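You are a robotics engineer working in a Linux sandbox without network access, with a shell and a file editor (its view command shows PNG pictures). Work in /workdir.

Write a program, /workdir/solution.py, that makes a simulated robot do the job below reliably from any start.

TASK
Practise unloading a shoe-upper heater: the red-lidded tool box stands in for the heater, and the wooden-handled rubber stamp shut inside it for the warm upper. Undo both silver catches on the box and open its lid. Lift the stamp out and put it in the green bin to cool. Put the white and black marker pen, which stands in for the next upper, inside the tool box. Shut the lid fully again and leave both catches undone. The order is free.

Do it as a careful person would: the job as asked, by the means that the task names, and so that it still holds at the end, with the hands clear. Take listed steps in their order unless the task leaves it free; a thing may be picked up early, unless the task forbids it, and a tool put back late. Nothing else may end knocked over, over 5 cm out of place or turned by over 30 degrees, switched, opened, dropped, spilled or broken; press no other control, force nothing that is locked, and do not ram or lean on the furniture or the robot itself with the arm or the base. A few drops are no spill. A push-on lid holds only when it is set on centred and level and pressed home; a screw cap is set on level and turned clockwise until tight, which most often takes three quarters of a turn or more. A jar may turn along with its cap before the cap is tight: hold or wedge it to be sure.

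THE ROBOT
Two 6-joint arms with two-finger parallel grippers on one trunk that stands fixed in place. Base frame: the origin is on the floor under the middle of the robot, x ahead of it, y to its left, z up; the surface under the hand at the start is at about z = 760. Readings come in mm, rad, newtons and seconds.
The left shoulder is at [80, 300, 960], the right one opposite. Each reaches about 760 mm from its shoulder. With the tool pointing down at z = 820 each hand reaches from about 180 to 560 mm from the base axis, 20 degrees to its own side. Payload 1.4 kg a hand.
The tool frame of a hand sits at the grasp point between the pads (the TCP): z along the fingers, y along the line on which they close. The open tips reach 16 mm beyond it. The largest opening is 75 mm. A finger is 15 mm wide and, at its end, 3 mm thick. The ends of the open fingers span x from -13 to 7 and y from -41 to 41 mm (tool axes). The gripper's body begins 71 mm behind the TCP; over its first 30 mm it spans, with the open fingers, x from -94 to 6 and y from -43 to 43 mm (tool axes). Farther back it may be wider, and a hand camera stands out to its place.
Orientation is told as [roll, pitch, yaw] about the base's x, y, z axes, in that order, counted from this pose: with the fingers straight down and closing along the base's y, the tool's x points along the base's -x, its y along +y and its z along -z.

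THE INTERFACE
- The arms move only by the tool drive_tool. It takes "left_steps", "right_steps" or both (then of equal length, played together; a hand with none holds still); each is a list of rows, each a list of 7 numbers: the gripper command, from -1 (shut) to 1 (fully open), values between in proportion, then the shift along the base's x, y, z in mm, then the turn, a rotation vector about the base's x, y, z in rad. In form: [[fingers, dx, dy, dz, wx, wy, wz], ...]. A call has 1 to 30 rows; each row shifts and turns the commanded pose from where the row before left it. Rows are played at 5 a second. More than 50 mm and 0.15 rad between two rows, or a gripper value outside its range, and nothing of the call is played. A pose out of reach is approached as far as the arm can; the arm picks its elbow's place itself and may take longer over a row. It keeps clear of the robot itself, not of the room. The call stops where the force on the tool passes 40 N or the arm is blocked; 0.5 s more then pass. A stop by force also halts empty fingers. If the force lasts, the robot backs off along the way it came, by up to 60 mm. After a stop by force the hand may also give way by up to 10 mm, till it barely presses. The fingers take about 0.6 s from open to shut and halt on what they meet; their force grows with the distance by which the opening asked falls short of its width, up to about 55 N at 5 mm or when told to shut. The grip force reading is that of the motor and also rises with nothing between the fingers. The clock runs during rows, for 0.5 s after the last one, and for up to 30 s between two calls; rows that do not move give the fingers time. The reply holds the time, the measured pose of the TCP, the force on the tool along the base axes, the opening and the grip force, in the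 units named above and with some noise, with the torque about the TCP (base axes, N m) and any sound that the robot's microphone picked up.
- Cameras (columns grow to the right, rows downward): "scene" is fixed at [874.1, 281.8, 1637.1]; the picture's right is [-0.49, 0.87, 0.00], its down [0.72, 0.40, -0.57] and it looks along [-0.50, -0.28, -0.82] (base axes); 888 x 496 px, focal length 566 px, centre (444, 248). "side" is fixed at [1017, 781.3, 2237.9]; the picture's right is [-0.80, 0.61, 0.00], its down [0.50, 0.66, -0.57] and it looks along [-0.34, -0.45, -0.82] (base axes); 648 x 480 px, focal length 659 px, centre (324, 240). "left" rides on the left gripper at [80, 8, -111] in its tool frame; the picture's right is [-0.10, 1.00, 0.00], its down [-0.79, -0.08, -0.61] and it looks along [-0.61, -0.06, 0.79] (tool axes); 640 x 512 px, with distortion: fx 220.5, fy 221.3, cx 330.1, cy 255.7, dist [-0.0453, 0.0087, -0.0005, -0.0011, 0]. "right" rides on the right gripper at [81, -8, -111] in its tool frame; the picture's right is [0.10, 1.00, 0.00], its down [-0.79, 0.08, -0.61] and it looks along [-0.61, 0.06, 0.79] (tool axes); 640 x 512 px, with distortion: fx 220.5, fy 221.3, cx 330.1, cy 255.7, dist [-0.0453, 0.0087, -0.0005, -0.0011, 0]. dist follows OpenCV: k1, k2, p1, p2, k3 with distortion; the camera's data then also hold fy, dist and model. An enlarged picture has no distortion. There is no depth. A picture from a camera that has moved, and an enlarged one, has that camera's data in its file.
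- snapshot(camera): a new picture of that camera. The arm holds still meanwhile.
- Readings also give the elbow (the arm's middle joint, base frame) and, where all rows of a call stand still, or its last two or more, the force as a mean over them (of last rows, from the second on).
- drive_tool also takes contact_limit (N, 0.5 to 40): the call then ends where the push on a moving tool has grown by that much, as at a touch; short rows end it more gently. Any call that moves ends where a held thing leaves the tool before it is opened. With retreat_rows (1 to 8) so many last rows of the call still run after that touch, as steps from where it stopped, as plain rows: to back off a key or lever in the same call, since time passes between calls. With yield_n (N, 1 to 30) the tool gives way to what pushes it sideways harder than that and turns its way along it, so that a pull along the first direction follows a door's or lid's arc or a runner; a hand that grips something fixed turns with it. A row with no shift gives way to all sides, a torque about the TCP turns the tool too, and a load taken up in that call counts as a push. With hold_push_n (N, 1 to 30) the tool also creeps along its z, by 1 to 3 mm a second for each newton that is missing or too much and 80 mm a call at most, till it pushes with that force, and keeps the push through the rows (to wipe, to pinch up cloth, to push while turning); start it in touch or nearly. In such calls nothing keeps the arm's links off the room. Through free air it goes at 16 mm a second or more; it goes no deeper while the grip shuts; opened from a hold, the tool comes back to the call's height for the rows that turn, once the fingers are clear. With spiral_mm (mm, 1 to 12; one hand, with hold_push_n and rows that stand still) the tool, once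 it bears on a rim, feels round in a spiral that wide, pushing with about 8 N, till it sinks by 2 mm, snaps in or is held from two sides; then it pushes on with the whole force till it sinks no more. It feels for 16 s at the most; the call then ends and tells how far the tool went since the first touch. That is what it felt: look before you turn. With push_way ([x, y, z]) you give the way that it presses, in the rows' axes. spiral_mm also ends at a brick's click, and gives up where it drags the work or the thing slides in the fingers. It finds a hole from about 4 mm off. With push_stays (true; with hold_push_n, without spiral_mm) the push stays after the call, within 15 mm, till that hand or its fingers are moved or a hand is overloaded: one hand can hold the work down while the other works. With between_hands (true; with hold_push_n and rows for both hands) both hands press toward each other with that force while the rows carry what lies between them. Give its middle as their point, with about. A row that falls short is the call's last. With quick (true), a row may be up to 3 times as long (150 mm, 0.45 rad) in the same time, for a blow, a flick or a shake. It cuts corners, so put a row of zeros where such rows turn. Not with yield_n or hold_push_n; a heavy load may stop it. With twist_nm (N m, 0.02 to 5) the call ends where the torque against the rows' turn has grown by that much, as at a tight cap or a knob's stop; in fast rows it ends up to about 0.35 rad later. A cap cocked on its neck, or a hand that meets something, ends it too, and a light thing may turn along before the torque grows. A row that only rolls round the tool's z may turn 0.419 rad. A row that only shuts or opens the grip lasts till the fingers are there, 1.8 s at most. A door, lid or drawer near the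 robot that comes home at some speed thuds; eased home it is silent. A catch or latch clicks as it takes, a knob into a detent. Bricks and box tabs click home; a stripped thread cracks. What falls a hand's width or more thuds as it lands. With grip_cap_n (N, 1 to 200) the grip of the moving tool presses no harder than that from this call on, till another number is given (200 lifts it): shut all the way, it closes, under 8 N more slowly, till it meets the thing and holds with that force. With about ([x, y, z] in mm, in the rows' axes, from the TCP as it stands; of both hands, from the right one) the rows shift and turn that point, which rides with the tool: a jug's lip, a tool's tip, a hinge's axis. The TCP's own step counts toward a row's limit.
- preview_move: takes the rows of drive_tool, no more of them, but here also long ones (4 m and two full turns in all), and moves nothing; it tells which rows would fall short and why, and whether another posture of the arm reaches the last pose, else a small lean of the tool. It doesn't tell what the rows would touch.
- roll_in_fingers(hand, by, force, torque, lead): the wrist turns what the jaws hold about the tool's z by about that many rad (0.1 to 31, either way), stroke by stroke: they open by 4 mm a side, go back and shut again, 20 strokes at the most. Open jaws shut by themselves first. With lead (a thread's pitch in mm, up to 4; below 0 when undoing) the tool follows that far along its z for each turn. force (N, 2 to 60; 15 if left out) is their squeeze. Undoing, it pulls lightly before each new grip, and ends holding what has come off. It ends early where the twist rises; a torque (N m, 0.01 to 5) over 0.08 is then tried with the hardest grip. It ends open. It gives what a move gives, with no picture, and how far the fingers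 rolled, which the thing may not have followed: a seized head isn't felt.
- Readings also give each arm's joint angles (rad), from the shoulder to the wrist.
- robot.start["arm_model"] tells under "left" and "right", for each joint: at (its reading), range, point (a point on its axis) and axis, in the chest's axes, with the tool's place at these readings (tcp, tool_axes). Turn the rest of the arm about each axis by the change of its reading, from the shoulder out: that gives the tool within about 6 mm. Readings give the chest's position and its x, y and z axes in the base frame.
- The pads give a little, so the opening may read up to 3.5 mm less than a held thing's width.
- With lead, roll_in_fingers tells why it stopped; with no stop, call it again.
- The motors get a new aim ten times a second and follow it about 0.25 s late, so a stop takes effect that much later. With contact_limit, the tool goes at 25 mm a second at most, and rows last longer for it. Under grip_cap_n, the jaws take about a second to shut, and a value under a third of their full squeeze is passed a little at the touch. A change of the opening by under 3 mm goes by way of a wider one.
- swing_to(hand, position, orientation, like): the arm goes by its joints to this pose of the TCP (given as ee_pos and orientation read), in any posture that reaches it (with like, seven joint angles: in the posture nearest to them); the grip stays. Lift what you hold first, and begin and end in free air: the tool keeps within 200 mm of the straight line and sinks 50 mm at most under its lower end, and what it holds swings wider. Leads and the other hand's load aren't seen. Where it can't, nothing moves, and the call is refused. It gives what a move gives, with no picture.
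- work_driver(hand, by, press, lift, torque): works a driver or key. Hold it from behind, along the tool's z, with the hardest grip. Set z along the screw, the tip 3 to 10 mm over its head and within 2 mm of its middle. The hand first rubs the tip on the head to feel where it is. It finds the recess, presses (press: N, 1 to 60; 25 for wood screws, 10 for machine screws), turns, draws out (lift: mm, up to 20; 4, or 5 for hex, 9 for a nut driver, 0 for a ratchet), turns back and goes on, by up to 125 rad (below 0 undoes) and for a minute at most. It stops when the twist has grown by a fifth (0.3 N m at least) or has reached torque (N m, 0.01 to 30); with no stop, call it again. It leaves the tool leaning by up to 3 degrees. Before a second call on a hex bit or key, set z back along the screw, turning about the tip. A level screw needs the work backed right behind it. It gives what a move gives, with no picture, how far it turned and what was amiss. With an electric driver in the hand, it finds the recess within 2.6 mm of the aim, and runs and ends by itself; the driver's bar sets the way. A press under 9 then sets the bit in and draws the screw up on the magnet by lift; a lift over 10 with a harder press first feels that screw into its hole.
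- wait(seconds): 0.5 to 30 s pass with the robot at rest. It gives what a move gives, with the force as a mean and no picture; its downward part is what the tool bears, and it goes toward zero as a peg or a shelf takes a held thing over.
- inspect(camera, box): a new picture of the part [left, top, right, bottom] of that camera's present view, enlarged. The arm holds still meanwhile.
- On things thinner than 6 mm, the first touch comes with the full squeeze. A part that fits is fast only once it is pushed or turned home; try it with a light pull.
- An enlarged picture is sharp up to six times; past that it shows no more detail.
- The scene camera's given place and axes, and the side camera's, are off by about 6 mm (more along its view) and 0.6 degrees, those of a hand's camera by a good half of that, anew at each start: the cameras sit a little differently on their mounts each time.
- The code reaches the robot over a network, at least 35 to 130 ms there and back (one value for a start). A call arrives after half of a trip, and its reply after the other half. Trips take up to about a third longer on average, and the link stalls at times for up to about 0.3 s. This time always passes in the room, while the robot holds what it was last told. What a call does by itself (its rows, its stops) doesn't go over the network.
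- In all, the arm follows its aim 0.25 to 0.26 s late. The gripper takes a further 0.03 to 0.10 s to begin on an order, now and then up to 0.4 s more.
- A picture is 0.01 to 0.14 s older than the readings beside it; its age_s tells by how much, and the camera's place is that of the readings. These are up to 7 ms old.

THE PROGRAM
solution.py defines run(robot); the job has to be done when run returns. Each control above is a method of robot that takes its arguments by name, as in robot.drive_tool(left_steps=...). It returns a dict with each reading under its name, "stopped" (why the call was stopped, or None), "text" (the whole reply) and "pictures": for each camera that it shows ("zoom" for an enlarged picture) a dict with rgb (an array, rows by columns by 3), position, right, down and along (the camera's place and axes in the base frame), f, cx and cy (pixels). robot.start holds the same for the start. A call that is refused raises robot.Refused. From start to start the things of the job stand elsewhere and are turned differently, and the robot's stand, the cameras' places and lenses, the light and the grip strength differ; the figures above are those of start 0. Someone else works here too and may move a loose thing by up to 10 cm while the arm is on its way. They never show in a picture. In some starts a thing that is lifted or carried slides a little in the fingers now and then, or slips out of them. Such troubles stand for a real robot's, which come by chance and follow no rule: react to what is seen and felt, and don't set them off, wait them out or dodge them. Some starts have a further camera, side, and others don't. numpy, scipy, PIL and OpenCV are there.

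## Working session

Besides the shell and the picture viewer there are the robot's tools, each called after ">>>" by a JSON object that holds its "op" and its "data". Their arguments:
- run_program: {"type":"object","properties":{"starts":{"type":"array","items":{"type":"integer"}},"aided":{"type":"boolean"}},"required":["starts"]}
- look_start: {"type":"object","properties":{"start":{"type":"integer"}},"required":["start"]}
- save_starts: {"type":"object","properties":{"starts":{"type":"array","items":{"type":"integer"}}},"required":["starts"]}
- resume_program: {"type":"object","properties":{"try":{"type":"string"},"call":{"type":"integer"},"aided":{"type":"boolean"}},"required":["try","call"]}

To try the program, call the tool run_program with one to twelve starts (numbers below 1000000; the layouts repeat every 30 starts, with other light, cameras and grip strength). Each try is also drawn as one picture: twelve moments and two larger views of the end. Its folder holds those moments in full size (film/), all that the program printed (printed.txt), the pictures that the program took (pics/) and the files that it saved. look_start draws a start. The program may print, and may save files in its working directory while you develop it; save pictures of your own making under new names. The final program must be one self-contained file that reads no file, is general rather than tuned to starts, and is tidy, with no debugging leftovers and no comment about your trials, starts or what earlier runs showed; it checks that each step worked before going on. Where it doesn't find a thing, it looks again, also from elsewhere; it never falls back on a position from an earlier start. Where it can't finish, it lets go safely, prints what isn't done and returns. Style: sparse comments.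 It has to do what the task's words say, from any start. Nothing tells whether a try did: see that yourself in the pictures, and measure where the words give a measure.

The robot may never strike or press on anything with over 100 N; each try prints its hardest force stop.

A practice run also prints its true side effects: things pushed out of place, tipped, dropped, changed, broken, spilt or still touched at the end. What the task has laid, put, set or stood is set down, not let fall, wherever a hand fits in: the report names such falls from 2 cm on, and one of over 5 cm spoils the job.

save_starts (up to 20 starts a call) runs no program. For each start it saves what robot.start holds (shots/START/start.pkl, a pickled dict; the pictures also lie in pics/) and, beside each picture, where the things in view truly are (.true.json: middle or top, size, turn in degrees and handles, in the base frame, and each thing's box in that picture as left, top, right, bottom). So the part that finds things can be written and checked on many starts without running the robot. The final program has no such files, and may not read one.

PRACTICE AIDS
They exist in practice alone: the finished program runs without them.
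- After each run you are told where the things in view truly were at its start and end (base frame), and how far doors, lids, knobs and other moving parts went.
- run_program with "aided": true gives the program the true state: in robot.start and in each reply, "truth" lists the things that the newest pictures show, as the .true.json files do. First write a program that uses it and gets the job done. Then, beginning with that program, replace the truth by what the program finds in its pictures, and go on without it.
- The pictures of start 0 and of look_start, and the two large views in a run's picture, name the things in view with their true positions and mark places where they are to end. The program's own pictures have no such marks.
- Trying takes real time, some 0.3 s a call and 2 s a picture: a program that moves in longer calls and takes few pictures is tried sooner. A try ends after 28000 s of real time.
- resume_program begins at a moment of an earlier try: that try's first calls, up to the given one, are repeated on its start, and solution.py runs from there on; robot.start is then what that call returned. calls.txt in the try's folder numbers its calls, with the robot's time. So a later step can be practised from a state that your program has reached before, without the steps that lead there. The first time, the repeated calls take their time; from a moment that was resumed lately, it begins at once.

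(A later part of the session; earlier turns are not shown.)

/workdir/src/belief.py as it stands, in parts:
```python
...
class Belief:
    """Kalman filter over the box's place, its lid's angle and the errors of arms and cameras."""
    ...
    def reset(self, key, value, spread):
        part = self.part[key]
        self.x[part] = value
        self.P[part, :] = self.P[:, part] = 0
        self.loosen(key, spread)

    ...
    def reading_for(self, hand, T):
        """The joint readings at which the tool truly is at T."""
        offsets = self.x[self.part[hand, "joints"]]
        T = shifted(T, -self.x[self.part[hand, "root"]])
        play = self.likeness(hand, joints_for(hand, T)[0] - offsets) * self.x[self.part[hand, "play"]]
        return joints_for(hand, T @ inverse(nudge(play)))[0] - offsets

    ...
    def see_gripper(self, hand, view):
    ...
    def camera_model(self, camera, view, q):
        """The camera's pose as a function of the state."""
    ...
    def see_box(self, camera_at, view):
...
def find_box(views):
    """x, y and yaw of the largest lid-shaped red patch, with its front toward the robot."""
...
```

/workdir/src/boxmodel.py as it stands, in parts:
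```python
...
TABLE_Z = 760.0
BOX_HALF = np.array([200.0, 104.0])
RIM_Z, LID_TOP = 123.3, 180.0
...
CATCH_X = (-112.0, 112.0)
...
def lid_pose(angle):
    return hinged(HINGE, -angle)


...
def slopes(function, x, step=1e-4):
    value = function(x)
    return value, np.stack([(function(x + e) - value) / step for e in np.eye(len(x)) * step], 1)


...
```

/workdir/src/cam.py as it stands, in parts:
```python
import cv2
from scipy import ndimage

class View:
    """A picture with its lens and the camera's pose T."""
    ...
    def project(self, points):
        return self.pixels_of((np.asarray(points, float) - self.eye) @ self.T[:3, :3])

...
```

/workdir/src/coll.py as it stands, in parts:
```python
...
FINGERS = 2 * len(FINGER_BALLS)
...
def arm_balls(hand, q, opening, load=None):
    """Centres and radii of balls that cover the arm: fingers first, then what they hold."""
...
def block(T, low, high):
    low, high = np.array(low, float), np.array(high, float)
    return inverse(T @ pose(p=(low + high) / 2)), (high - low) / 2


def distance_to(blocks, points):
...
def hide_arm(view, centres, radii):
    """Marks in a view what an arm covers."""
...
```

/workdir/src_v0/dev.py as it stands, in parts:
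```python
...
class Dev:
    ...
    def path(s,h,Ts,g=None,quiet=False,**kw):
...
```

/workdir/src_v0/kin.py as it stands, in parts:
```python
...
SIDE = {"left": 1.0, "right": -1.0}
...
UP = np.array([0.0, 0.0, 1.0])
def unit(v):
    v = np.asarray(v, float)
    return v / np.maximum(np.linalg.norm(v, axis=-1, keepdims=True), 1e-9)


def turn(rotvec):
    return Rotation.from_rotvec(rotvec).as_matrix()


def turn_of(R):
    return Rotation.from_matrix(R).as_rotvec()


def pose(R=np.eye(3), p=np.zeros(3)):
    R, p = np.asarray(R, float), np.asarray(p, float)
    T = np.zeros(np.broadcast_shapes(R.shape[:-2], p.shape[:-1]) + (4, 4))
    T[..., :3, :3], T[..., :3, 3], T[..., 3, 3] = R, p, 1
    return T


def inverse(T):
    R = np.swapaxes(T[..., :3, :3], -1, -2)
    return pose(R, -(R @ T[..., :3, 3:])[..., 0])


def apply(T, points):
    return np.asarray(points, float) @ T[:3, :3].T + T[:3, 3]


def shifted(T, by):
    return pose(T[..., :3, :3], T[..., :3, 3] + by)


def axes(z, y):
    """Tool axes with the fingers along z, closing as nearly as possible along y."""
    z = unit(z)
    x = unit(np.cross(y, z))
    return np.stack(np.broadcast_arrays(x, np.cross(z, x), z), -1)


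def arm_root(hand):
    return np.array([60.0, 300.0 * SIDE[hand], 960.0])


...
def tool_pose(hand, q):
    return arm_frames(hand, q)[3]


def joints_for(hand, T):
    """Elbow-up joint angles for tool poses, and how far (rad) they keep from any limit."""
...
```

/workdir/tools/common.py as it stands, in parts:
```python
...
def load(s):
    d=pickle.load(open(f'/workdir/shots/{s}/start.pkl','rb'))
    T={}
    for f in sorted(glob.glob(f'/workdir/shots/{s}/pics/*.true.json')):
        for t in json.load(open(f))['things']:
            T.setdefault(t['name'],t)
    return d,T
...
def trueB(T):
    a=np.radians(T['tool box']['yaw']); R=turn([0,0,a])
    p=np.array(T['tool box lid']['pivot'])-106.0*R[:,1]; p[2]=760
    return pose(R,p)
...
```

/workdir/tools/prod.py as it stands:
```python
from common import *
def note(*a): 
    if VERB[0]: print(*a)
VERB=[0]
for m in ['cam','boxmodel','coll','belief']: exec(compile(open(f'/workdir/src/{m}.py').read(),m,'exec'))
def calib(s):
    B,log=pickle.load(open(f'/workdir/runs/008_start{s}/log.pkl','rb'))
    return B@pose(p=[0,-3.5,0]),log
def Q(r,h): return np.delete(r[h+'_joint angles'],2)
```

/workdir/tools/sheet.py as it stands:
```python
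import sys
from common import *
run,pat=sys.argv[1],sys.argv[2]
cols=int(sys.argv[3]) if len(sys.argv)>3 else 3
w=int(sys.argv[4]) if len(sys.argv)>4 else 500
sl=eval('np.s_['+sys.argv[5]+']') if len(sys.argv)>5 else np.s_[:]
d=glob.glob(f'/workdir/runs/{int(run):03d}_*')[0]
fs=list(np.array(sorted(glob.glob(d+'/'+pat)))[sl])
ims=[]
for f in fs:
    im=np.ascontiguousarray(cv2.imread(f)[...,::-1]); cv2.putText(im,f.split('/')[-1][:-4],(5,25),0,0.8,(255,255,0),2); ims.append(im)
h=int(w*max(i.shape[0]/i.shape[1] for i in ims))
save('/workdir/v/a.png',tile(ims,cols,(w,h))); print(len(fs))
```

View /workdir/start0/pics/000_scene.png

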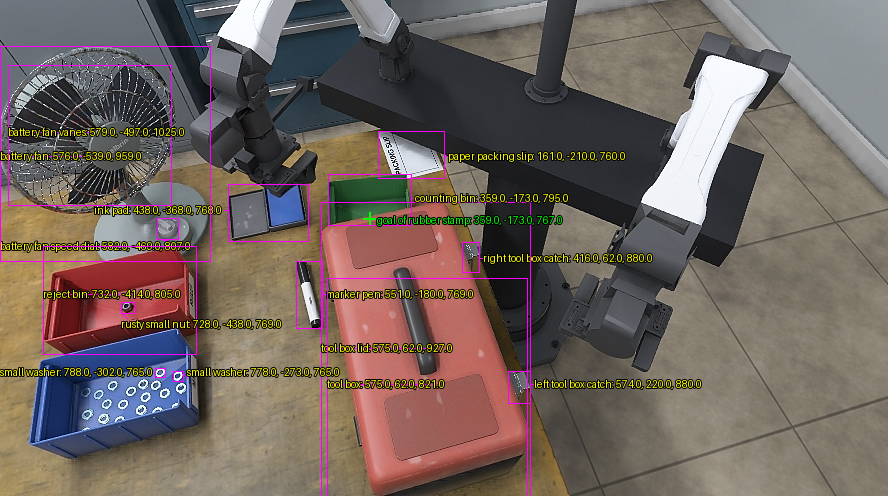

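```bash
cd /workdir/tools && cat > kp.py <<'E'
from prod import *
def jac(h,q):
    T=tool_pose(h,q)
    return slopes(lambda x: np.r_[tool_pose(h,x)[:3,3]/1000, turn_of(tool_pose(h,x)[:3,:3]@T[:3,:3].T)],q)[1]
for s in (0,13,19,27):
    B,log=calib(s)
    for h in SIDE:
        L=[l for l in log if l[0]==h]
        lag=np.array([l[3]-Q(l[1],h) for l in L]); sg=np.array([np.sign(l[3]-l[4]) for l in L])
        tau=np.array([jac(h,Q(l[1],h)).T@np.r_[l[1][h+'_wrist_force'],l[1][h+'_torque']] for l in L])
        K=[np.polyfit(lag[:,j],-tau[:,j],1) for j in range(6)]
        res=[np.std(np.polyval(K[j],lag[:,j])+tau[:,j]) for j in range(6)]
        F=[np.polyfit(sg[:,j],np.degrees(lag[:,j]),1) for j in range(6)]
        fr=[np.std(np.polyval(F[j],sg[:,j])-np.degrees(lag[:,j])) for j in range(6)]
        print(s,h,'K',np.array(K)[:,0].round(0),'res',np.array(res),'off',np.degrees(-np.array(K)[:,1]/np.array(K)[:,0]))
        print('      band',np.array(F)[:,0],'off',np.array(F)[:,1],'res',np.array(fr))
E
python kp.py; cat /workdir/runs/006_start0/calls.txt | head -5; python - <<'E'
import sys; sys.path.insert(0,'/workdir/tools')
from common import *
for s in (0,1,2,3): 
    d,T=load(s); print(d['left_ee_pos'],d['left_orientation'],d['right_ee_pos'],d['right_orientation'],list(d['pictures']))
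d,T=load(0)
for k in T: 
    if k in('tool box','tool box lid','left tool box catch','counting bin','marker pen'): print(T[k])
E
```

```text
0 left K [ 21. -20.  84. -57.   4.   4.] res [0.51 0.49 0.69 0.56 0.11 0.12] off [ 0.49 -0.23  0.07 -0.22  0.08 -0.28]
      band [0.1  0.37 0.46 0.31 0.33 0.31] off [ 0.01 -0.07 -0.   -0.14  0.02  0.01] res [0.11 0.27 0.29 0.3  0.14 0.21]
0 right K [ 59. -27. 102. -36.   4.  -0.] res [0.52 0.41 0.65 0.62 0.13 0.13] off [-0.05 -0.22  0.1  -0.38  0.51  6.95]
      band [0.15 0.42 0.46 0.43 0.43 0.25] off [-0.06 -0.05 -0.05  0.02 -0.1  -0.06] res [0.19 0.24 0.25 0.31 0.21 0.24]
13 left K [  8. -35. 119. -51.  -5.   2.] res [0.41 0.4  0.67 0.73 0.12 0.15] off [ 0.07 -0.18 -0.02 -0.25 -0.01 -1.41]
      band [0.16 0.41 0.41 0.43 0.47 0.29] off [ 0.02  0.02 -0.1  -0.1  -0.01  0.08] res [0.16 0.31 0.27 0.32 0.18 0.23]
13 right K [ 64. -40.  94. -52.   3.   7.] res [0.44 0.35 0.53 0.74 0.11 0.16] off [ 0.   -0.27  0.07 -0.25  0.19 -0.14]
      band [0.17 0.57 0.56 0.39 0.46 0.35] off [ 0.02  0.08 -0.04 -0.05 -0.04  0.04] res [0.13 0.22 0.42 0.49 0.15 0.18]
19 left K [ 74. -21. 112. -52.  -3.   7.] res [0.57 0.4  0.85 0.78 0.17 0.14] off [-0.06 -0.61  0.21 -0.27  0.06  0.35]
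      band [0.18 0.52 0.28 0.34 0.39 0.26] off [ 0.06 -0.09  0.12 -0.12  0.05  0.06] res [0.11 0.3  0.34 0.29 0.13 0.17]
19 right K [ 15.  -9.  74. -53.   3.   3.] res [0.39 0.43 0.71 0.57 0.16 0.09] off [ 0.01 -1.66 -0.06 -0.23  0.46 -0.65]
      band [0.13 0.44 0.37 0.27 0.31 0.3 ] off [ 0.03  0.06 -0.27  0.05  0.05  0.06] res [0.13 0.32 0.43 0.27 0.16 0.17]
27 left K [ 16. -30.  93. -12.   1.   5.] res [0.45 0.44 0.84 0.68 0.15 0.12] off [-0.25 -0.12  0.1  -0.74  0.14 -0.18]
      band [0.18 0.35 0.28 0.3  0.34 0.34] off [-0.06  0.01  0.02 -0.1  -0.04 -0.03] res [0.15 0.17 0.26 0.3  0.13 0.2 ]
27 right K [ 31. -30.  79. -45.  -7.  -2.] res [0.57 0.37 0.53 0.53 0.16 0.12] off [-0.   -0.17 -0.28  0.15  0.41 -1.03]
      band [0.13 0.47 0.61 0.42 0.36 0.2 ] off [ 0.01  0.03 -0.28  0.08  0.03 -0.03] res [0.16 0.26 0.27 0.32 0.17 0.17]
1 0.1 s snapshot
2 0.1 s snapshot
3 1.3 s drive_tool
4 3.9 s drive_tool
5 3.9 s snapshot
[399.2, 302.9, 885.1] [0.005, -0.009, 0.0] [397.8, -300.4, 884.4] [0.009, -0.003, 0.0] ['scene', 'right', 'left', 'side']
[396.0, 298.9, 883.9] [0.004, 0.005, -0.009] [394.0, -299.6, 884.3] [0.005, 0.014, 0.004] ['scene', 'right', 'left', 'side']
[398.7, 301.3, 885.3] [0.007, -0.009, -0.005] [396.3, -299.6, 884.4] [0.005, 0.003, 0.003] ['scene', 'right', 'left', 'side']
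[399.0, 297.9, 885.0] [-0.007, -0.009, -0.007] [398.1, -300.5, 884.6] [-0.005, -0.004, 0.007] ['scene', 'right', 'left', 'side']
{'name': 'left tool box catch', 'centre': [574.0, 220.0, 880.0], 'handles': [[568.0, 227.0, 902.0]], 'moves': 'turns', 'axis': [-0.71, -0.71, 0.0], 'pivot': [581.0, 214.0, 859.0], 'now': 0.1, 'shut_open': [0.0, 80.0], 'box': [283, 360, 293, 367]}
{'name': 'tool box lid', 'centre': [575.0, 62.0, 927.0], 'handles': [[501.0, 136.0, 890.0]], 'moves': 'turns', 'axis': [0.71, 0.71, 0.0], 'pivot': [651.0, -15.0, 884.0], 'now': -0.0, 'shut_open': [0.0, 105.0], 'box': [-5, 307, 282, 483]}
{'name': 'counting bin', 'centre': [359.0, -173.0, 795.0], 'size': [110.0, 150.0, 70.0], 'yaw': -143.0, 'tilt': 0, 'foot_top_z': [760.0, 830.0], 'handles': [[316.0, -115.0, 794.0]]}
{'name': 'marker pen', 'centre': [551.0, -180.0, 769.0], 'size': [135.0, 20.0, 18.0], 'yaw': -131.0, 'tilt': 0, 'foot_top_z': [760.0, 778.0]}
{'name': 'tool box', 'centre': [575.0, 62.0, 821.0], 'size': [400.0, 213.0, 123.0], 'yaw': -135.0, 'tilt': 0, 'foot_top_z': [760.0, 883.0], 'box': [-2, 193, 325, 366]}
```

```bash
cd /workdir && df -h . | tail -1; ls runs/006_start0/pics/*.png | xargs -n1 basename | tr '\n' ' '; ls runs/004_start0/pics/*.png | xargs -n1 basename | tr '\n' ' '; cd tools; python sheet.py 6 'pics/*zoom.png' 4 400 ':12'; python - <<'E'
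from common import *
for s in range(30):
    d,T=load(s); B=trueB(T); Bi=inverse(B)
    f=lambda n: (np.array(T[n]['centre'][:2]).astype(int),int(T[n].get('yaw',0))) if n in T else None
    print(s,f('tool box'),'L',apply(Bi,arm_root('left'))[:2].astype(int),'R',apply(Bi,arm_root('right'))[:2].astype(int),'cam',apply(Bi,d['pictures']['scene']['position']).astype(int),'side' in d['pictures'])
E
```

```text
/dev/vda        252G  2.0G   80G   3% /
066_scene.png 067_side.png 071_side.png 074_side.png 076_side.png 078_side.png 080_side.png 081_left.png 086_side.png 088_side.png 091_side.png 093_side.png 095_side.png 096_left.png 100_left.png 102_side.png 104_side.png 107_side.png 109_side.png 111_side.png 113_side.png 114_left.png 115_scene.png 117_side.png 119_side.png 122_side.png 124_side.png 126_side.png 129_side.png 131_side.png 133_side.png 134_left.png 135_scene.png 137_side.png 139_side.png 140_left.png 141_scene.png 143_side.png 145_side.png 146_left.png 147_scene.png 149_side.png 151_side.png 154_side.png 000_left.png 000_right.png 000_scene.png 000_side.png 001_scene.png 002_side.png 007_zoom.png 008_left.png 010_zoom.png 011_left.png 015_zoom.png 016_left.png 018_zoom.png 019_left.png 0 (array([575,  62]), -135) L [ 195 -534] R [ 619 -110] cam [-367   53  877] True
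1 (array([575,  62]), -135) L [ 195 -534] R [ 619 -110] cam [-382   60  879] True
2 (array([539,  97]), -135) L [ 195 -484] R [620 -60] cam [-114   12 1015] True
3 (array([575,  62]), -135) L [ 195 -534] R [ 619 -110] cam [-779 -342 1524] True
4 (array([612, 100]), -90) L [-200 -554] R [ 399 -555] cam [-237 -483  927] True
5 (array([610,  27]), -135) L [ 195 -584] R [ 620 -160] cam [ 331 -305 1040] True
6 (array([539,  97]), -135) L [ 195 -484] R [620 -60] cam [-1004 -1186  1573] True
7 (array([610,  27]), -135) L [ 195 -584] R [ 620 -160] cam [ 350 -112 1021] True
8 (array([575,  62]), -135) L [ 195 -534] R [ 619 -110] cam [-412 -275  831] True
9 (array([575,  62]), -135) L [ 195 -534] R [ 619 -110] cam [-368 -269  909] True
10 (array([575, 133]), -135) L [ 245 -484] R [669 -60] cam [-401 -180  861] True
11 (array([539,  27]), -135) L [ 145 -534] R [ 569 -110] cam [-811 -366 1496] True
12 (array([539,  97]), -135) L [ 195 -484] R [620 -60] cam [-597  -45 1153] True
13 (array([504,  62]), -135) L [ 145 -485] R [569 -60] cam [-884 -106 1436] True
14 (array([610,  27]), -135) L [ 195 -584] R [ 620 -160] cam [-466 -179  835] True
15 (array([610,  27]), -135) L [ 195 -584] R [ 620 -160] cam [-493 -239  799] True
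16 (array([539,  27]), -135) L [ 145 -534] R [ 569 -110] cam [-440 -271  836] True
17 (array([575,  -9]), -135) L [ 144 -584] R [ 569 -160] cam [-431 -291  884] True
18 (array([610,  97]), -135) L [ 246 -534] R [ 670 -110] cam [-363 -143  877] True
19 (array([610,  97]), -135) L [ 246 -534] R [ 670 -110] cam [ -37 -150 1011] True
20 (array([645, 133]), -135) L [ 295 -534] R [ 719 -110] cam [-797 -232  924] True
21 (array([575, 133]), -135) L [ 245 -484] R [669 -60] cam [-503  -40  765] True
22 (array([575, 133]), -135) L [ 245 -484] R [669 -60] cam [-457  -78  828] True
23 (array([610,  97]), -135) L [ 246 -534] R [ 670 -110] cam [-371  -75  894] True
24 (array([575,  -9]), -135) L [ 144 -584] R [ 569 -160] cam [-603 -183  716] True
25 (array([575,  62]), -135) L [ 195 -534] R [ 619 -110] cam [-745 -110 1078] True
26 (array([610,  97]), -135) L [ 246 -534] R [ 670 -110] cam [-525 -346 1198] True
27 (array([562,  50]), -90) L [-250 -504] R [ 349 -505] cam [-508   27  815] True
28 (array([575,  -9]), -135) L [ 144 -584] R [ 569 -160] cam [-381 -247  900] True
29 (array([575,  62]), -135) L [ 195 -534] R [ 619 -110] cam [-392   12  878] TrueTraceback (most recent call last):
  File "/workdir/tools/sheet.py", line 12, in <module>
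    h=int(w*max(i.shape[0]/i.shape[1] for i in ims))
            ~~~^^^^^^^^^^^^^^^^^^^^^^^^^^^^^^^^^^^^
ValueError: max() iterable argument is empty
```

View /workdir/v/a.png

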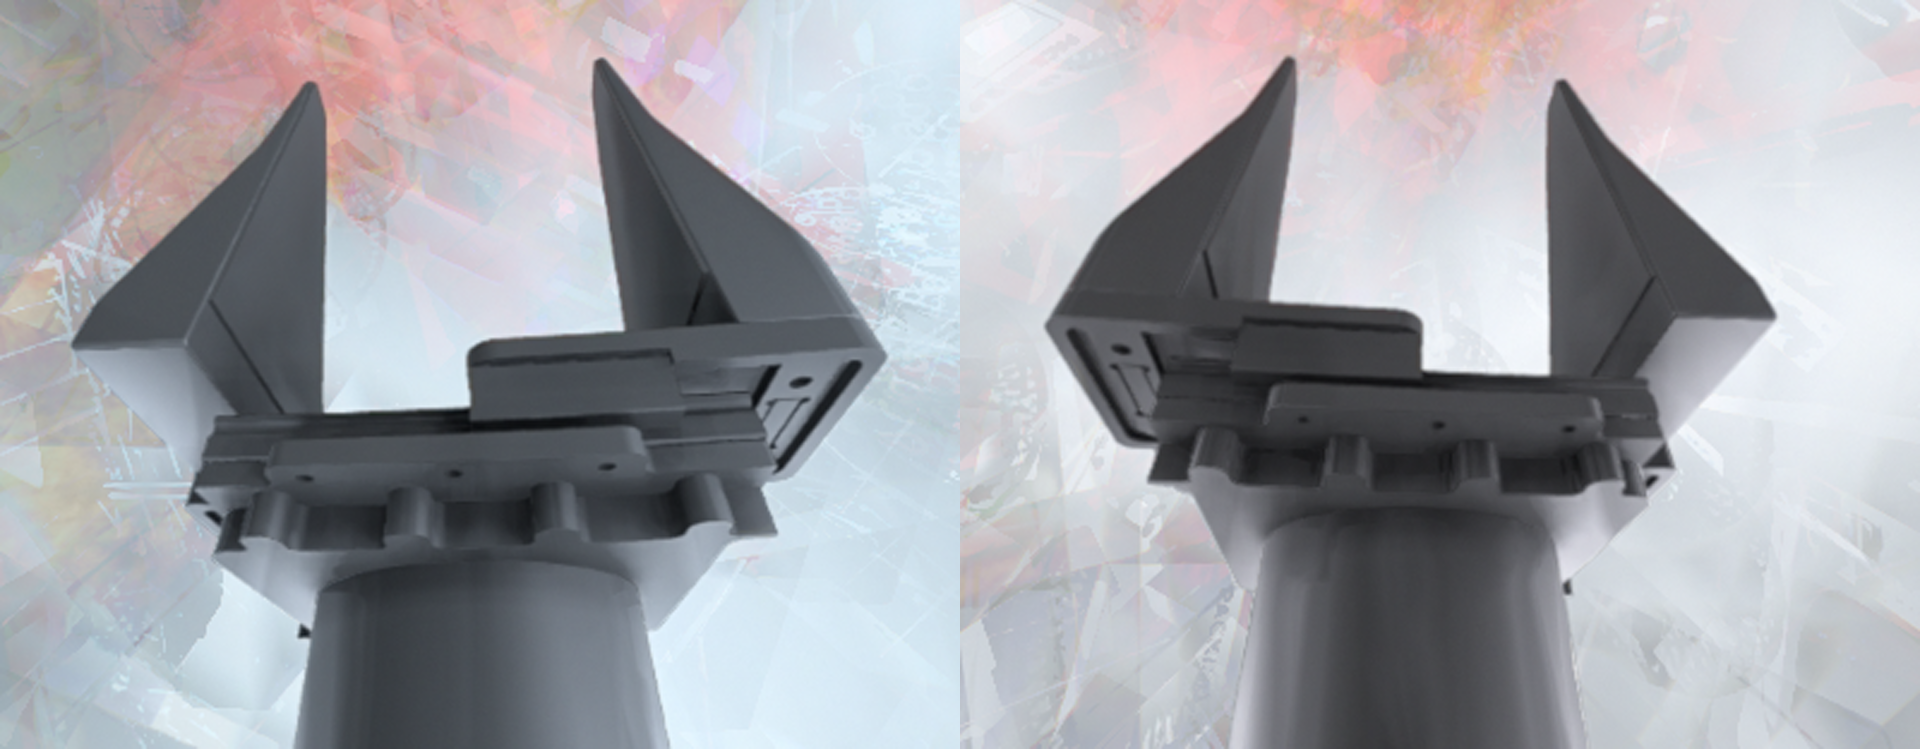

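```bash
cd /workdir && cat > src/rig.py <<'E'
FULL_OPENING = 75.0
FRICTION_LAG = np.radians([0.15, 0.45, 0.45, 0.35, 0.38, 0.3])
JOINT_STIFFNESS = np.array([80e3, 80e3, 80e3, 10e3, 10e3, 10e3])


class Trouble(Exception):
    """A step that didn't work."""


def other(hand):
    return "left" if hand == "right" else "right"


def jacobian(hand, q):
    return slopes(lambda x: tool_pose(hand, x)[:3, 3], q)[1]


def gap_between(A, B):
    return np.linalg.norm(A[:3, 3] - B[:3, 3]), np.linalg.norm(turn_of(A[:3, :3] @ B[:3, :3].T))


def poses_between(A, B, step):
    shift, angle = gap_between(A, B)
    spin = turn_of(B[:3, :3] @ A[:3, :3].T)
    t = np.linspace(0, 1, int(max(shift / step, angle / 0.1)) + 2)[1:, None]
    return pose(turn(t * spin) @ A[:3, :3], (1 - t) * A[:3, 3] + t * B[:3, 3])


def joints_between(hand, a, b, step):
    probe = tool_pose(hand, np.linspace(a, b, 9))
    shift, angle = 8 * np.max([gap_between(A, B) for A, B in zip(probe, probe[1:])], 0)
    return np.linspace(a, b, int(max(shift / step, angle / 0.135)) + 2)[1:]


class Rig:
    """The robot seen through its calibration: it moves to true poses and takes placed pictures."""

    def __init__(self, robot):
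        self.robot, self.now = robot, robot.start
        self.belief = Belief()
        self.fixed_cameras = [name for name in ("scene", "side") if name in robot.start["pictures"]]
        self.aim = {hand: self.reading(hand) for hand in SIDE}
        self.fingers = {hand: 1.0 for hand in SIDE}
        self.load = {hand: None for hand in SIDE}

    def reading(self, hand):
        return np.delete(self.now[hand + "_joint angles"], 2)

    def opening(self, hand):
        return self.now[hand + "_opening"]

    def tool(self, hand):
        return self.belief.tool(hand, self.reading(hand))

    def joints(self, hand):
        return joints_for(hand, self.tool(hand))[0]

    def lag(self, hand):
        """How far the tool is held off its command."""
        return (tool_pose(hand, self.reading(hand)) - tool_pose(hand, self.aim[hand]))[:3, 3]

    def play(self, hand, aims, step=42, **options):
        """Commands joint readings one after another."""
        aims = [self.aim[hand], *aims]
        aims = np.vstack([joints_between(hand, a, b, step) for a, b in zip(aims, aims[1:])])
        for first in range(0, len(aims), 30):
            part = aims[first:first + 30]
            T = tool_pose(hand, np.vstack([self.aim[hand], part]))
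            rows = np.c_[np.full(len(part), self.fingers[hand]), np.diff(T[:, :3, 3], axis=0),
                         turn_of(T[1:, :3, :3] @ np.swapaxes(T[:-1, :3, :3], 1, 2))]
            self.now = self.robot.drive_tool(**{hand + "_steps": rows.tolist()}, **options)
            self.aim[hand] = self.reading(hand) if self.now["stopped"] else part[-1]
            if self.now["stopped"]:
                raise Trouble(f"the {hand} arm was stopped: {self.now['stopped']}")

    def track(self, hand, poses, push=None, step=42):
        """Follows true poses, leading by the joints' friction and by the force to push with."""
        targets = np.array([self.belief.reading_for(hand, T) for T in poses])
        lead, aims = np.clip(self.aim[hand] - self.reading(hand), -FRICTION_LAG, FRICTION_LAG), []
        pushes = np.broadcast_to(np.zeros(3) if push is None else push, (len(targets), 3))
        for before, q, force in zip([self.reading(hand), *targets], targets, pushes):
            lead = np.clip(lead + 2 * (q - before), -FRICTION_LAG, FRICTION_LAG)
            aims.append(q + lead + (force @ jacobian(hand, q) / JOINT_STIFFNESS if force.any() else 0))
        self.play(hand, aims, step)

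    def glide(self, hand, T, step=12, push=None):
        self.track(hand, poses_between(self.tool(hand), T, step), push)

    def settle(self, hand, T, within=1.5):
        """Works the tool onto a pose in free air."""
        target = self.belief.reading_for(hand, T)
        for _ in range(5):
            if gap_between(self.tool(hand), T)[0] < within:
                break
            miss = target - self.reading(hand)
            lead = self.aim[hand] + miss - target
            slack = (np.abs(miss) > 0.002) & (lead * np.sign(miss) < 0.6 * FRICTION_LAG)
            lead = np.where(slack, 0.6 * FRICTION_LAG * np.sign(miss), lead)
            self.play(hand, [target + np.clip(lead, -4 * FRICTION_LAG, 4 * FRICTION_LAG)])
        note(f"   settle {_} {gap_between(self.tool(hand), T)[0]:.1f}", level=2)

    def set_fingers(self, hand, opening, force=200):
        self.fingers[hand] = float(np.clip(2 * opening / FULL_OPENING - 1, -1, 1))
        self.play(hand, [self.aim[hand]] * 3, grip_cap_n=force)

    def look(self, camera, picture=None):
        """A picture placed by the calibration, which the box and the gripper in it improve."""
        view = View(picture or self.robot.snapshot(camera=camera)["pictures"][camera])
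        if camera in SIDE and self.opening(camera) > FULL_OPENING - 1:
            self.belief.see_gripper(camera, view)
        camera_at = self.belief.camera_model(camera, view, self.reading(camera) if camera in SIDE else None)
        view.T = camera_at(self.belief.x)
        for hand in SIDE:
            hide_arm(view, *arm_balls(hand, self.joints(hand), self.opening(hand)))
        view.fitted = self.belief.see_box(camera_at, view)
        view.T = camera_at(self.belief.x)
        note(view=view, camera=camera, rig=self)
        return view
E
cat > src/plan.py <<'E'
TRUNK = [block(pose(), [-70, -450, 700], [185, 450, 872]), block(pose(), [-90, -40, 700], [0, 40, 1900])]
BENCH = block(pose(), [-2000, -2000, 0], [2000, 2000, TABLE_Z])
REST = np.array([-0.15, -0.15, 1.55, 1.25, np.pi / 2, 0.0])
DETOURS = np.random.default_rng(1).uniform([-0.4, -0.5, 0.7, -0.9, 1.0, -1.6], [1.0, 0.9, 2.3, 1.4, 2.1, 1.6], (500, 6))
JOINT_COST = np.array([1.0, 1.0, 0.8, 0.6, 0.5, 0.25])


def tub(T, half, wall, floor, height):
    (x, y), w = half, wall
    return [block(T, [-x, -y, 0], [x, y, floor]),
            block(T, [-x, -y, 0], [x, w - y, height]), block(T, [-x, y - w, 0], [x, y, height]),
            block(T, [-x, -y, 0], [w - x, y, height]), block(T, [x - w, -y, 0], [x, y, height])]


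def box_blocks(box, angle):
    lid = box @ lid_pose(angle)
    return tub(box, BOX_HALF, 10, 4, RIM_Z) + [
        block(lid, [*-BOX_HALF, RIM_Z], [*BOX_HALF, LID_TOP]),
        block(lid, [-86, -13, LID_TOP], [86, 13, 212]),
        block(lid, [-36, -115, 126], [36, -104, 134]),
        *[block(box, [x - 17, -152, 84], [x + 17, -104, 144]) for x in CATCH_X]]


class Space:
    """The room that one arm has among solid blocks and the other arm."""

    def __init__(self, rig, hand, blocks):
        self.rig, self.hand, self.blocks = rig, hand, blocks + TRUNK + [BENCH]
        self.opening, self.load = rig.opening(hand), rig.load[hand]
        mate = other(hand)
        centres, radii = arm_balls(mate, rig.joints(mate), FULL_OPENING)
        self.mate = np.vstack([np.c_[centres, radii + 25][radii > 20], [*apply(rig.tool(mate), [-10, 0, -25]), 105]])

    def gaps(self, q):
        """The room left by the fingers with their load, and by the rest of the arm."""
        centres, radii = arm_balls(self.hand, q, self.opening, self.load)
        gap = distance_to(self.blocks, centres)
        for *centre, radius in self.mate:
            gap = np.minimum(gap, np.linalg.norm(centres - centre, axis=-1) - radius)
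        near = FINGERS + (0 if self.load is None else len(self.load))
        return (gap - radii)[..., :near].min(-1), (gap - radii)[..., near:].min(-1)

    def gap(self, q):
        return np.minimum(*self.gaps(q))

    def passes(self, a, b, margin):
        q = np.linspace(a, b, int(np.abs((b - a) * JOINT_COST).sum() / 0.05) + 3)
        gap = self.gap(q)
        gone = np.r_[0, np.cumsum(np.linalg.norm(np.diff(tool_pose(self.hand, q)[:, :3, 3], axis=0), axis=1))]
        needed = np.minimum(gap[0] + 0.12 * gone, gap[-1] + 0.12 * (gone[-1] - gone)) - 4
        return (gap >= np.minimum(needed, margin)).all()

    def route(self, start, goal, margin=35):
        """The shortest clear way through a fixed cloud of postures, checked lazily."""
        if self.passes(start, goal, margin):
            return [goal]
        ends = tool_pose(self.hand, np.array([start, goal]))[:, None]
        ways = np.array([up * UP - back * ends[..., :3, 2] for up in (0, 50, 120) for back in (0, 50, 120)][1:])
        near, slack = joints_for(self.hand, shifted(ends, ways).reshape(-1, 4, 4))
        nodes = np.vstack([start, goal, near[slack > 0.03], DETOURS[self.gap(DETOURS) > margin + 15]])
        cost = np.linalg.norm((nodes[:, None] - nodes) * JOINT_COST, axis=-1) + 0.15
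        cleared = set()
        for _ in range(400):
            before = csgraph.dijkstra(cost, indices=1, return_predecessors=True)[1]
            way = [0]
            while way[-1] != 1 and before[way[-1]] >= 0:
                way.append(before[way[-1]])
            for leg in set(zip(way, way[1:])) - cleared:
                if self.passes(nodes[leg[0]], nodes[leg[1]], margin):
                    cleared.add(leg)
                else:
                    cost[leg] = cost[leg[::-1]] = 0
            if way[-1] == 1 and cleared.issuperset(zip(way, way[1:])):
                return list(nodes[way[1:]])
        raise Trouble(f"the {self.hand} arm has no clear way")

    def go(self, goal):
        way = [self.rig.joints(self.hand)]
        way += self.route(way[0], goal)
        q = np.vstack([joints_between(self.hand, a, b, 30) for a, b in zip(way, way[1:])])
        self.rig.track(self.hand, tool_pose(self.hand, q))

    def best(self, moves, cost, finger_room=-np.inf, arm_room=12):
        """Index and cost of the cheapest series of tool poses that the arm has reach and room for."""
        q, slack = joints_for(self.hand, moves)
        slack = slack.min(-1)
        cost = np.where(slack > 0.06, cost + 4 * np.maximum(0.25 - slack, 0), np.inf)
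        picks = np.argsort(cost)[:min(np.isfinite(cost).sum(), 6000 // moves.shape[1])]
        if not len(picks):
            return 0, np.inf
        fingers, arm = (gap.min(-1) for gap in self.gaps(q[picks]))
        total = cost[picks] + np.maximum(arm_room + 20 - arm, 0) / 20 + np.maximum(finger_room + 8 - fingers, 0) / 8
        total = np.where((fingers > finger_room) & (arm > arm_room), total, np.inf)
        return picks[total.argmin()], total.min()
E
cat > src/dbg.py <<'E'
import pickle, time
np.set_printoptions(precision=1, suppress=True, linewidth=170)
DBG = dict(views=[], calls=[], truth={}, out=open('notes.txt', 'w'), n=0)
def note(*a, level=1, view=None, camera=None, rig=None):
    if view is not None:
        DBG['views'].append(dict(n=DBG['n'], camera=camera, T=view.T.copy(), box=rig.belief.box, lid=rig.belief.lid, fitted=getattr(view,'fitted',None),
            q={h: rig.joints(h) for h in SIDE}, op={h: rig.opening(h) for h in SIDE}))
        return
    print(DBG['n'], *a, file=DBG['out'], flush=True)
    if level < 1: print(*a)
class Recorder:
    def __init__(s, robot):
        s.r = robot; s.start = robot.start; s.Refused = robot.Refused; s.keep('start', {}, robot.start)
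    def keep(s, name, kw, o):
        for t in o.get('truth', []): DBG['truth'][t['name']] = t
        c = {k: v for k, v in o.items() if k != 'pictures'}
        c['pictures'] = {k: {a: b for a, b in p.items() if a != 'rgb'} for k, p in o.get('pictures', {}).items()}
        DBG['calls'].append((name, kw, c))
        if o.get('heard'): note('heard', o['heard'])
        if o.get('stopped'): note('stopped', o['stopped'])
    def __getattr__(s, name):
        def f(**kw):
            o = getattr(s.r, name)(**kw); DBG['n'] += 1; s.keep(name, kw, o); return o
        return f
def dump():
    pickle.dump({k: DBG[k] for k in ('views', 'calls')}, open('log.pkl', 'wb'))
def state(rig, h, tag=''):
    rig.robot.snapshot(camera='side'); T = DBG['truth']; Bi = inverse(rig.belief.box)
    note(tag, 'tip', apply(Bi @ rig.tool(h), [3, 0, 16]), 'lag', Bi[:3, :3] @ rig.lag(h), 'F', Bi[:3, :3] @ rig.now[h + '_wrist_force'], 'op', rig.opening(h),
         [T[n]['now'] for n in ['left tool box catch', 'right tool box catch', 'tool box lid'] if n in T], *[(T[n]['centre'][:2], T[n]['yaw']) for n in ['tool box'] if n in T], level=0)
E
sed -i 's/^from scipy import ndimage/from scipy import ndimage\nfrom scipy.sparse import csgraph/' src/cam.py
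cat > mk.sh <<'E'
#!/bin/bash
cd /workdir; cat src/kin.py src/cam.py src/boxmodel.py src/coll.py src/belief.py src/rig.py src/plan.py src/dbg.py - > solution.py
E
```

```text
(no output)
```

```bash
cd /workdir && cat > src/job0.py <<'E'
TIP = np.array([3.0, 0.0, 16.0])
POSTURES = np.random.default_rng(2).uniform([-0.4, -0.4, 0.6, -1.3, 0.7, -1.7], [1.1, 1.3, 2.6, 1.4, 2.4, 1.7], (60000, 6))
GAZE = unit([0, -0.4, 1])


def with_tip(R, point, tip=TIP):
    return pose(R, point - R @ tip)


def leaning(tilt, heading, roll=0.0):
    """Tool axes tilted from straight down toward a heading (from +y toward -x), the camera behind unless rolled."""
    angles = np.stack(np.broadcast_arrays(heading, tilt, roll), -1)
    R = Rotation.from_euler("ZXZ", angles.reshape(-1, 3), degrees=True).as_matrix()
    return R.reshape(angles.shape + (3,)) @ axes(-UP, [-1, 0, 0])


def grid(*values):
    return [a.ravel() for a in np.meshgrid(*values, indexing="ij")]


class Job:
    def __init__(self, robot):
        self.rig = Rig(robot)
        self.belief = self.rig.belief

    def space(self, hand):
        return Space(self.rig, hand, box_blocks(self.belief.box, self.belief.lid))

    def rest(self, hand):
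        self.space(hand).go(REST)

    def look_from(self, hand, eye, target):
        space, C = self.space(hand), tool_pose(hand, POSTURES) @ CAMERA_MOUNT[hand]
        askew = np.arccos((unit(target - C[:, :3, 3]) * (C[:, :3, :3] @ GAZE)).sum(1))
        cost = (np.linalg.norm(C[:, :3, 3] - eye, axis=1) / 60 + (askew / 0.3) ** 2
                + np.linalg.norm((POSTURES - self.rig.joints(hand)) * JOINT_COST, axis=1))
        q = POSTURES[np.argsort(cost)[:400]]
        q = q[space.gap(q) > 50]
        if not len(q):
            raise Trouble("there is no place to look from")
        space.go(q[0])
        return self.rig.look(hand)

    def locate_box(self):
        rig, pictures = self.rig, self.rig.robot.start["pictures"]
        place = find_box([View(pictures[name]) for name in rig.fixed_cameras])
        self.belief.reset("box", place, [15, 15, 0.06])
        for name in rig.fixed_cameras + list(SIDE):
            rig.look(name, pictures[name])
E
(cat src/job0.py; cat <<'E'
def run(robot):
    j=Job(Recorder(robot)); rig=j.rig; b=j.belief; h='left'
    try:
        j.locate_box()
        j.rest('right')
        for eye in ([-60,-260,380],[200,-260,330]):
            j.look_from(h,apply(b.box,eye),apply(b.box,[0,0,150]))
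        for x in CATCH_X[::-1]:
            tilt,head=grid([35,45,55,65],np.arange(-30,31,10))
            R=leaning(tilt,head)
            way=np.array([[x,-150,200],[x,-121,158],[x,-121,142],[x,-133,132],[x,-143,118],[x,-146,108]])
            moves=with_tip(R[:,None],way)
            k,c=j.space(h).best(b.box@moves,np.abs(tilt-45)/20+np.abs(head)/20); print(tilt[k],head[k],c)
            M=moves[k]; P=lambda i:b.box@M[i]
            j.space(h).go(joints_for(h,P(0))[0]); rig.set_fingers(h,0,10)
            rig.look(h); rig.glide(h,P(1)); state(rig,h,'glide'); rig.look(h); rig.settle(h,P(1)); state(rig,h,'settled')
            def zoom():
                v=View(robot.start['pictures']['scene']); p=v.project(apply(b.box,[x,-125,130])); rig.robot.inspect(camera='scene',box=[int(p[0]-74),int(p[1]-41),int(p[0]+74),int(p[1]+41)])
            zoom()
            rig.glide(h,P(2),6); state(rig,h,'touch'); zoom()
            F=lambda *f: b.box[:3,:3]@np.array(f,float)
            for f in [(0,0,-3),(0,-1.5,-6),(0,-3,-7),(0,-4,-9),(0,-5,-12)]:
                rig.track(h,[P(2)],F(*f)); state(rig,h,str(f))
                if apply(inverse(b.box)@rig.tool(h),TIP)[2]<130: break
            zoom()
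            rig.glide(h,P(5),6); state(rig,h,'end'); zoom()
            rig.glide(h,P(0)); rig.look(h)
    finally: dump()
E
) | ./mk.sh
```

```text
(no output)
```

>>> {"op": "run_program", "data": {"starts": [0], "aided": true}}

```text
start 0: the program ran to its end; ended at 43 s after 49 calls; force stops 0; side effects: none; picture: runs/009_start0/film.png
truly, at the start (base frame, mm): left tool box catch middle [574.0, 220.0, 880.0], turned to 0.1 degrees (shut 0.0, open 80.0); right tool box catch middle [416.0, 62.0, 880.0], turned to 0.1 degrees (shut 0.0, open 80.0); tool box lid middle [575.0, 62.0, 927.0], turned to -0.0 degrees (shut 0.0, open 105.0); rubber stamp middle [541.0, 25.0, 803.0], turned -135.0 degrees; counting bin middle [359.0, -173.0, 795.0], turned -143.0 degrees; marker pen middle [551.0, -180.0, 769.0], turned -131.0 degrees; tool box middle [575.0, 62.0, 821.0], turned -135.0 degrees; ink pad middle [438.0, -368.0, 768.0], turned -135.0 degrees; battery fan speed dial middle [582.0, -469.0, 807.0], turned to 0.0 degrees (shut 0.0, open 120.0); paper packing slip middle [161.0, -210.0, 760.0], its own corners [[173.0, -120.0, 761.0], [72.0, -228.0, 760.0], [148.0, -300.0, 760.0], [249.0, -192.0, 761.0]], 100% lying open; battery fan middle [576.0, -539.0, 959.0], turned 175.0 degrees; battery fan vanes middle [579.0, -497.0, 1025.0], turned to 0.0 degrees (shut 0.0, open 180.0); reject bin middle [732.0, -414.0, 805.0], turned -135.0 degrees; rusty small nut middle [728.0, -438.0, 769.0], turned -90.0 degrees; small washer middle [778.0, -273.0, 765.0], turned -106.0 degrees; small washer middle [788.0, -302.0, 765.0], turned -113.0 degrees
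truly, at the end (base frame, mm): left tool box catch middle [565.0, 229.0, 854.0], turned to 80.0 degrees (shut 0.0, open 80.0); right tool box catch middle [407.0, 71.0, 857.0], turned to 74.1 degrees (shut 0.0, open 80.0); tool box lid middle [575.0, 61.0, 927.0], turned to -0.0 degrees (shut 0.0, open 105.0); counting bin middle [359.0, -173.0, 795.0], turned -143.0 degrees; marker pen middle [551.0, -180.0, 769.0], turned -131.0 degrees; tool box middle [575.0, 61.0, 821.0], turned -135.0 degrees; battery fan vanes middle [579.0, -497.0, 1025.0], turned to 0.0 degrees (shut 0.0, open 180.0); ink pad middle [438.0, -368.0, 768.0], turned -135.0 degrees; battery fan middle [576.0, -539.0, 959.0], turned 175.0 degrees; battery fan speed dial middle [582.0, -469.0, 807.0], turned to 0.0 degrees (shut 0.0, open 120.0); paper packing slip middle [161.0, -210.0, 760.0], its own corners [[173.0, -120.0, 761.0], [72.0, -228.0, 760.0], [148.0, -300.0, 760.0], [249.0, -192.0, 761.0]], 100% lying open; washer middle [900.0, 256.0, 772.0], turned -34.0 degrees; washer middle [902.0, 264.0, 771.0], turned 71.0 degrees; washer middle [903.0, 240.0, 768.0], turned 35.0 degrees; washer middle [905.0, 273.0, 771.0], turned -122.0 degrees; washer middle [909.0, 282.0, 768.0], turned -10.0 degrees
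truly, parts that move: left tool box catch turns from 0 (shut) to 80 (open) degrees: 0.1 at the start, 0 to 80 on the way, 80 at the end; right tool box catch turns from 0 (shut) to 80 (open) degrees: 0.1 at the start, -0 to 74.4 on the way, 74.1 at the end; tool box lid turns from 0 (shut) to 105 (open) degrees: -0 at the start, -0 to -0 on the way, -0 at the end; battery fan speed dial turns from 0 (shut) to 120 (open) degrees: 0 at the start, 0 to 0 on the way, 0 at the end; battery fan vanes turns from 0 (shut) to 180 (open) degrees: 0 at the start, 0 to 0 on the way, 0 at the end
45 0 0.0
glide tip [ 112.5 -121.   157.9] lag [0.1 1.2 5.2] F [-0.8 -0.4  2.6] op 0.2 [0.1, 0.1, -0.0] ([575.0, 62.0], -135.0)
settled tip [ 112.  -121.   157.9] lag [0.1 1.2 5.2] F [-0.8 -0.4  2.6] op 0.2 [0.1, 0.1, -0.0] ([575.0, 62.0], -135.0)
touch tip [ 109.8 -119.6  144.2] lag [-2.3  2.8  7.3] F [-0.6  2.   4.3] op 0.2 [0.1, -0.0, -0.0] ([575.0, 62.0], -135.0)
(0, 0, -3) tip [ 110.3 -119.7  143.8] lag [-6.4 16.  23.8] F [-0.  -2.   5.7] op 0.3 [0.1, 0.3, -0.0] ([575.0, 62.0], -135.0)
(0, -1.5, -6) tip [ 112.3 -125.9  140.3] lag [-6.8 35.5 42.5] F [-0.1 -0.8 12.2] op 0.3 [0.1, 11.8, -0.0] ([575.0, 62.0], -135.0)
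(0, -3, -7) tip [ 118.8 -169.8   97. ] lag [-2.7  1.7  2.6] F [-0.4 -0.6  2.1] op 0.2 [0.1, 70.2, -0.0] ([575.0, 62.0], -135.0)
end tip [ 115.2 -159.4   97. ] lag [  2.8 -11.4 -12.2] F [ 0.5  1.5 -0.3] op 0.2 [0.1, 74.4, -0.0] ([575.0, 62.0], -135.0)
45 0 0.0
glide tip [-111.8 -121.   158.8] lag [-0.7  0.4  7.1] F [-3.3  2.3  2.6] op 0.2 [0.1, 73.9, -0.0] ([575.0, 62.0], -135.0)
settled tip [-112.7 -122.3  158.2] lag [-0.7  0.4  7.1] F [-3.3  2.3  2.6] op 0.2 [0.1, 73.9, -0.0] ([575.0, 62.0], -135.0)
touch tip [-111.3 -120.3  144. ] lag [-2.   0.4  7.8] F [-1.5  0.6  2.2] op 0.2 [0.0, 74.0, -0.0] ([575.0, 62.0], -135.0)
(0, 0, -3) tip [-112.  -121.4  143.2] lag [-6.4 10.6 23.3] F [-0.6 -0.3  3.3] op 0.3 [0.5, 74.0, -0.0] ([575.0, 62.0], -135.0)
(0, -1.5, -6) tip [-110.  -142.2  126.4] lag [-12.7   9.9  28.6] F [-1.1 -3.   3.7] op 0.2 [40.0, 74.0, -0.0] ([575.0, 62.0], -135.0)
end tip [-110.3 -154.3  102.8] lag [ 1.2 -7.2 -7.3] F [-3.7  0.2  2.3] op 0.2 [80.0, 74.1, -0.0] ([575.0, 61.0], -135.0)
```

```bash
cd /workdir/tools; python sheet.py 9 'pics/*zoom.png' 4 440 ':12'; cat ../runs/009_start0/notes.txt | grep -v tip
```

```text
8
0    fit n=167 share=0.92 surprise=0 d=[ 0.4  6.3 -4.2] [-0.1 -0.  -0.2 -0. ]
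0    fit n=171 share=0.93 surprise=1 d=[-0.9  0.3 -4. ] [0.3 0.2 0.3 0. ]
0    fit n=49 share=0.74 surprise=1 d=[ 2.4 -1.7 -1.7] [ 1.7  0.2 -1.1 -0. ]
0    fit n=76 share=0.62 surprise=2 d=[ 6.6  3.7 -1.5] [ 1.5 -1.4  0.5 -0. ]
3    fit n=124 share=0.81 surprise=6 d=[ 2.7 -3.  -3.8] [ 0.7 -0.7 -0.1  0. ]
5    fit n=122 share=0.88 surprise=5 d=[ 4.1 -0.7  2.6] [0.2 0.  0.6 0. ]
8    fit n=106 share=0.74 surprise=1 d=[ 1.6 -0.3 -1.9] [ 0.1 -0.1 -0.1 -0. ]
11    fit n=72 share=0.80 surprise=1 d=[ 0.6  0.  -0.1] [ 0.  -0.   0.1 -0. ]
11    settle 0 0.1
28    fit n=114 share=0.80 surprise=4 d=[-1.1 -0.5 -0.6] [ 0.1 -0.2 -0.2  0. ]
31    fit n=127 share=0.79 surprise=1 d=[-1.1  1.3  1. ] [ 0.1  0.  -0.3  0. ]
34    fit n=90 share=0.89 surprise=3 d=[ 0.8 -0.8 -1.3] [-0.  0. -0. -0.]
34    settle 0 1.5
49    fit n=116 share=0.72 surprise=0 d=[-0.1  0.3  0. ] [ 0.1  0.   0.  -0. ]
```

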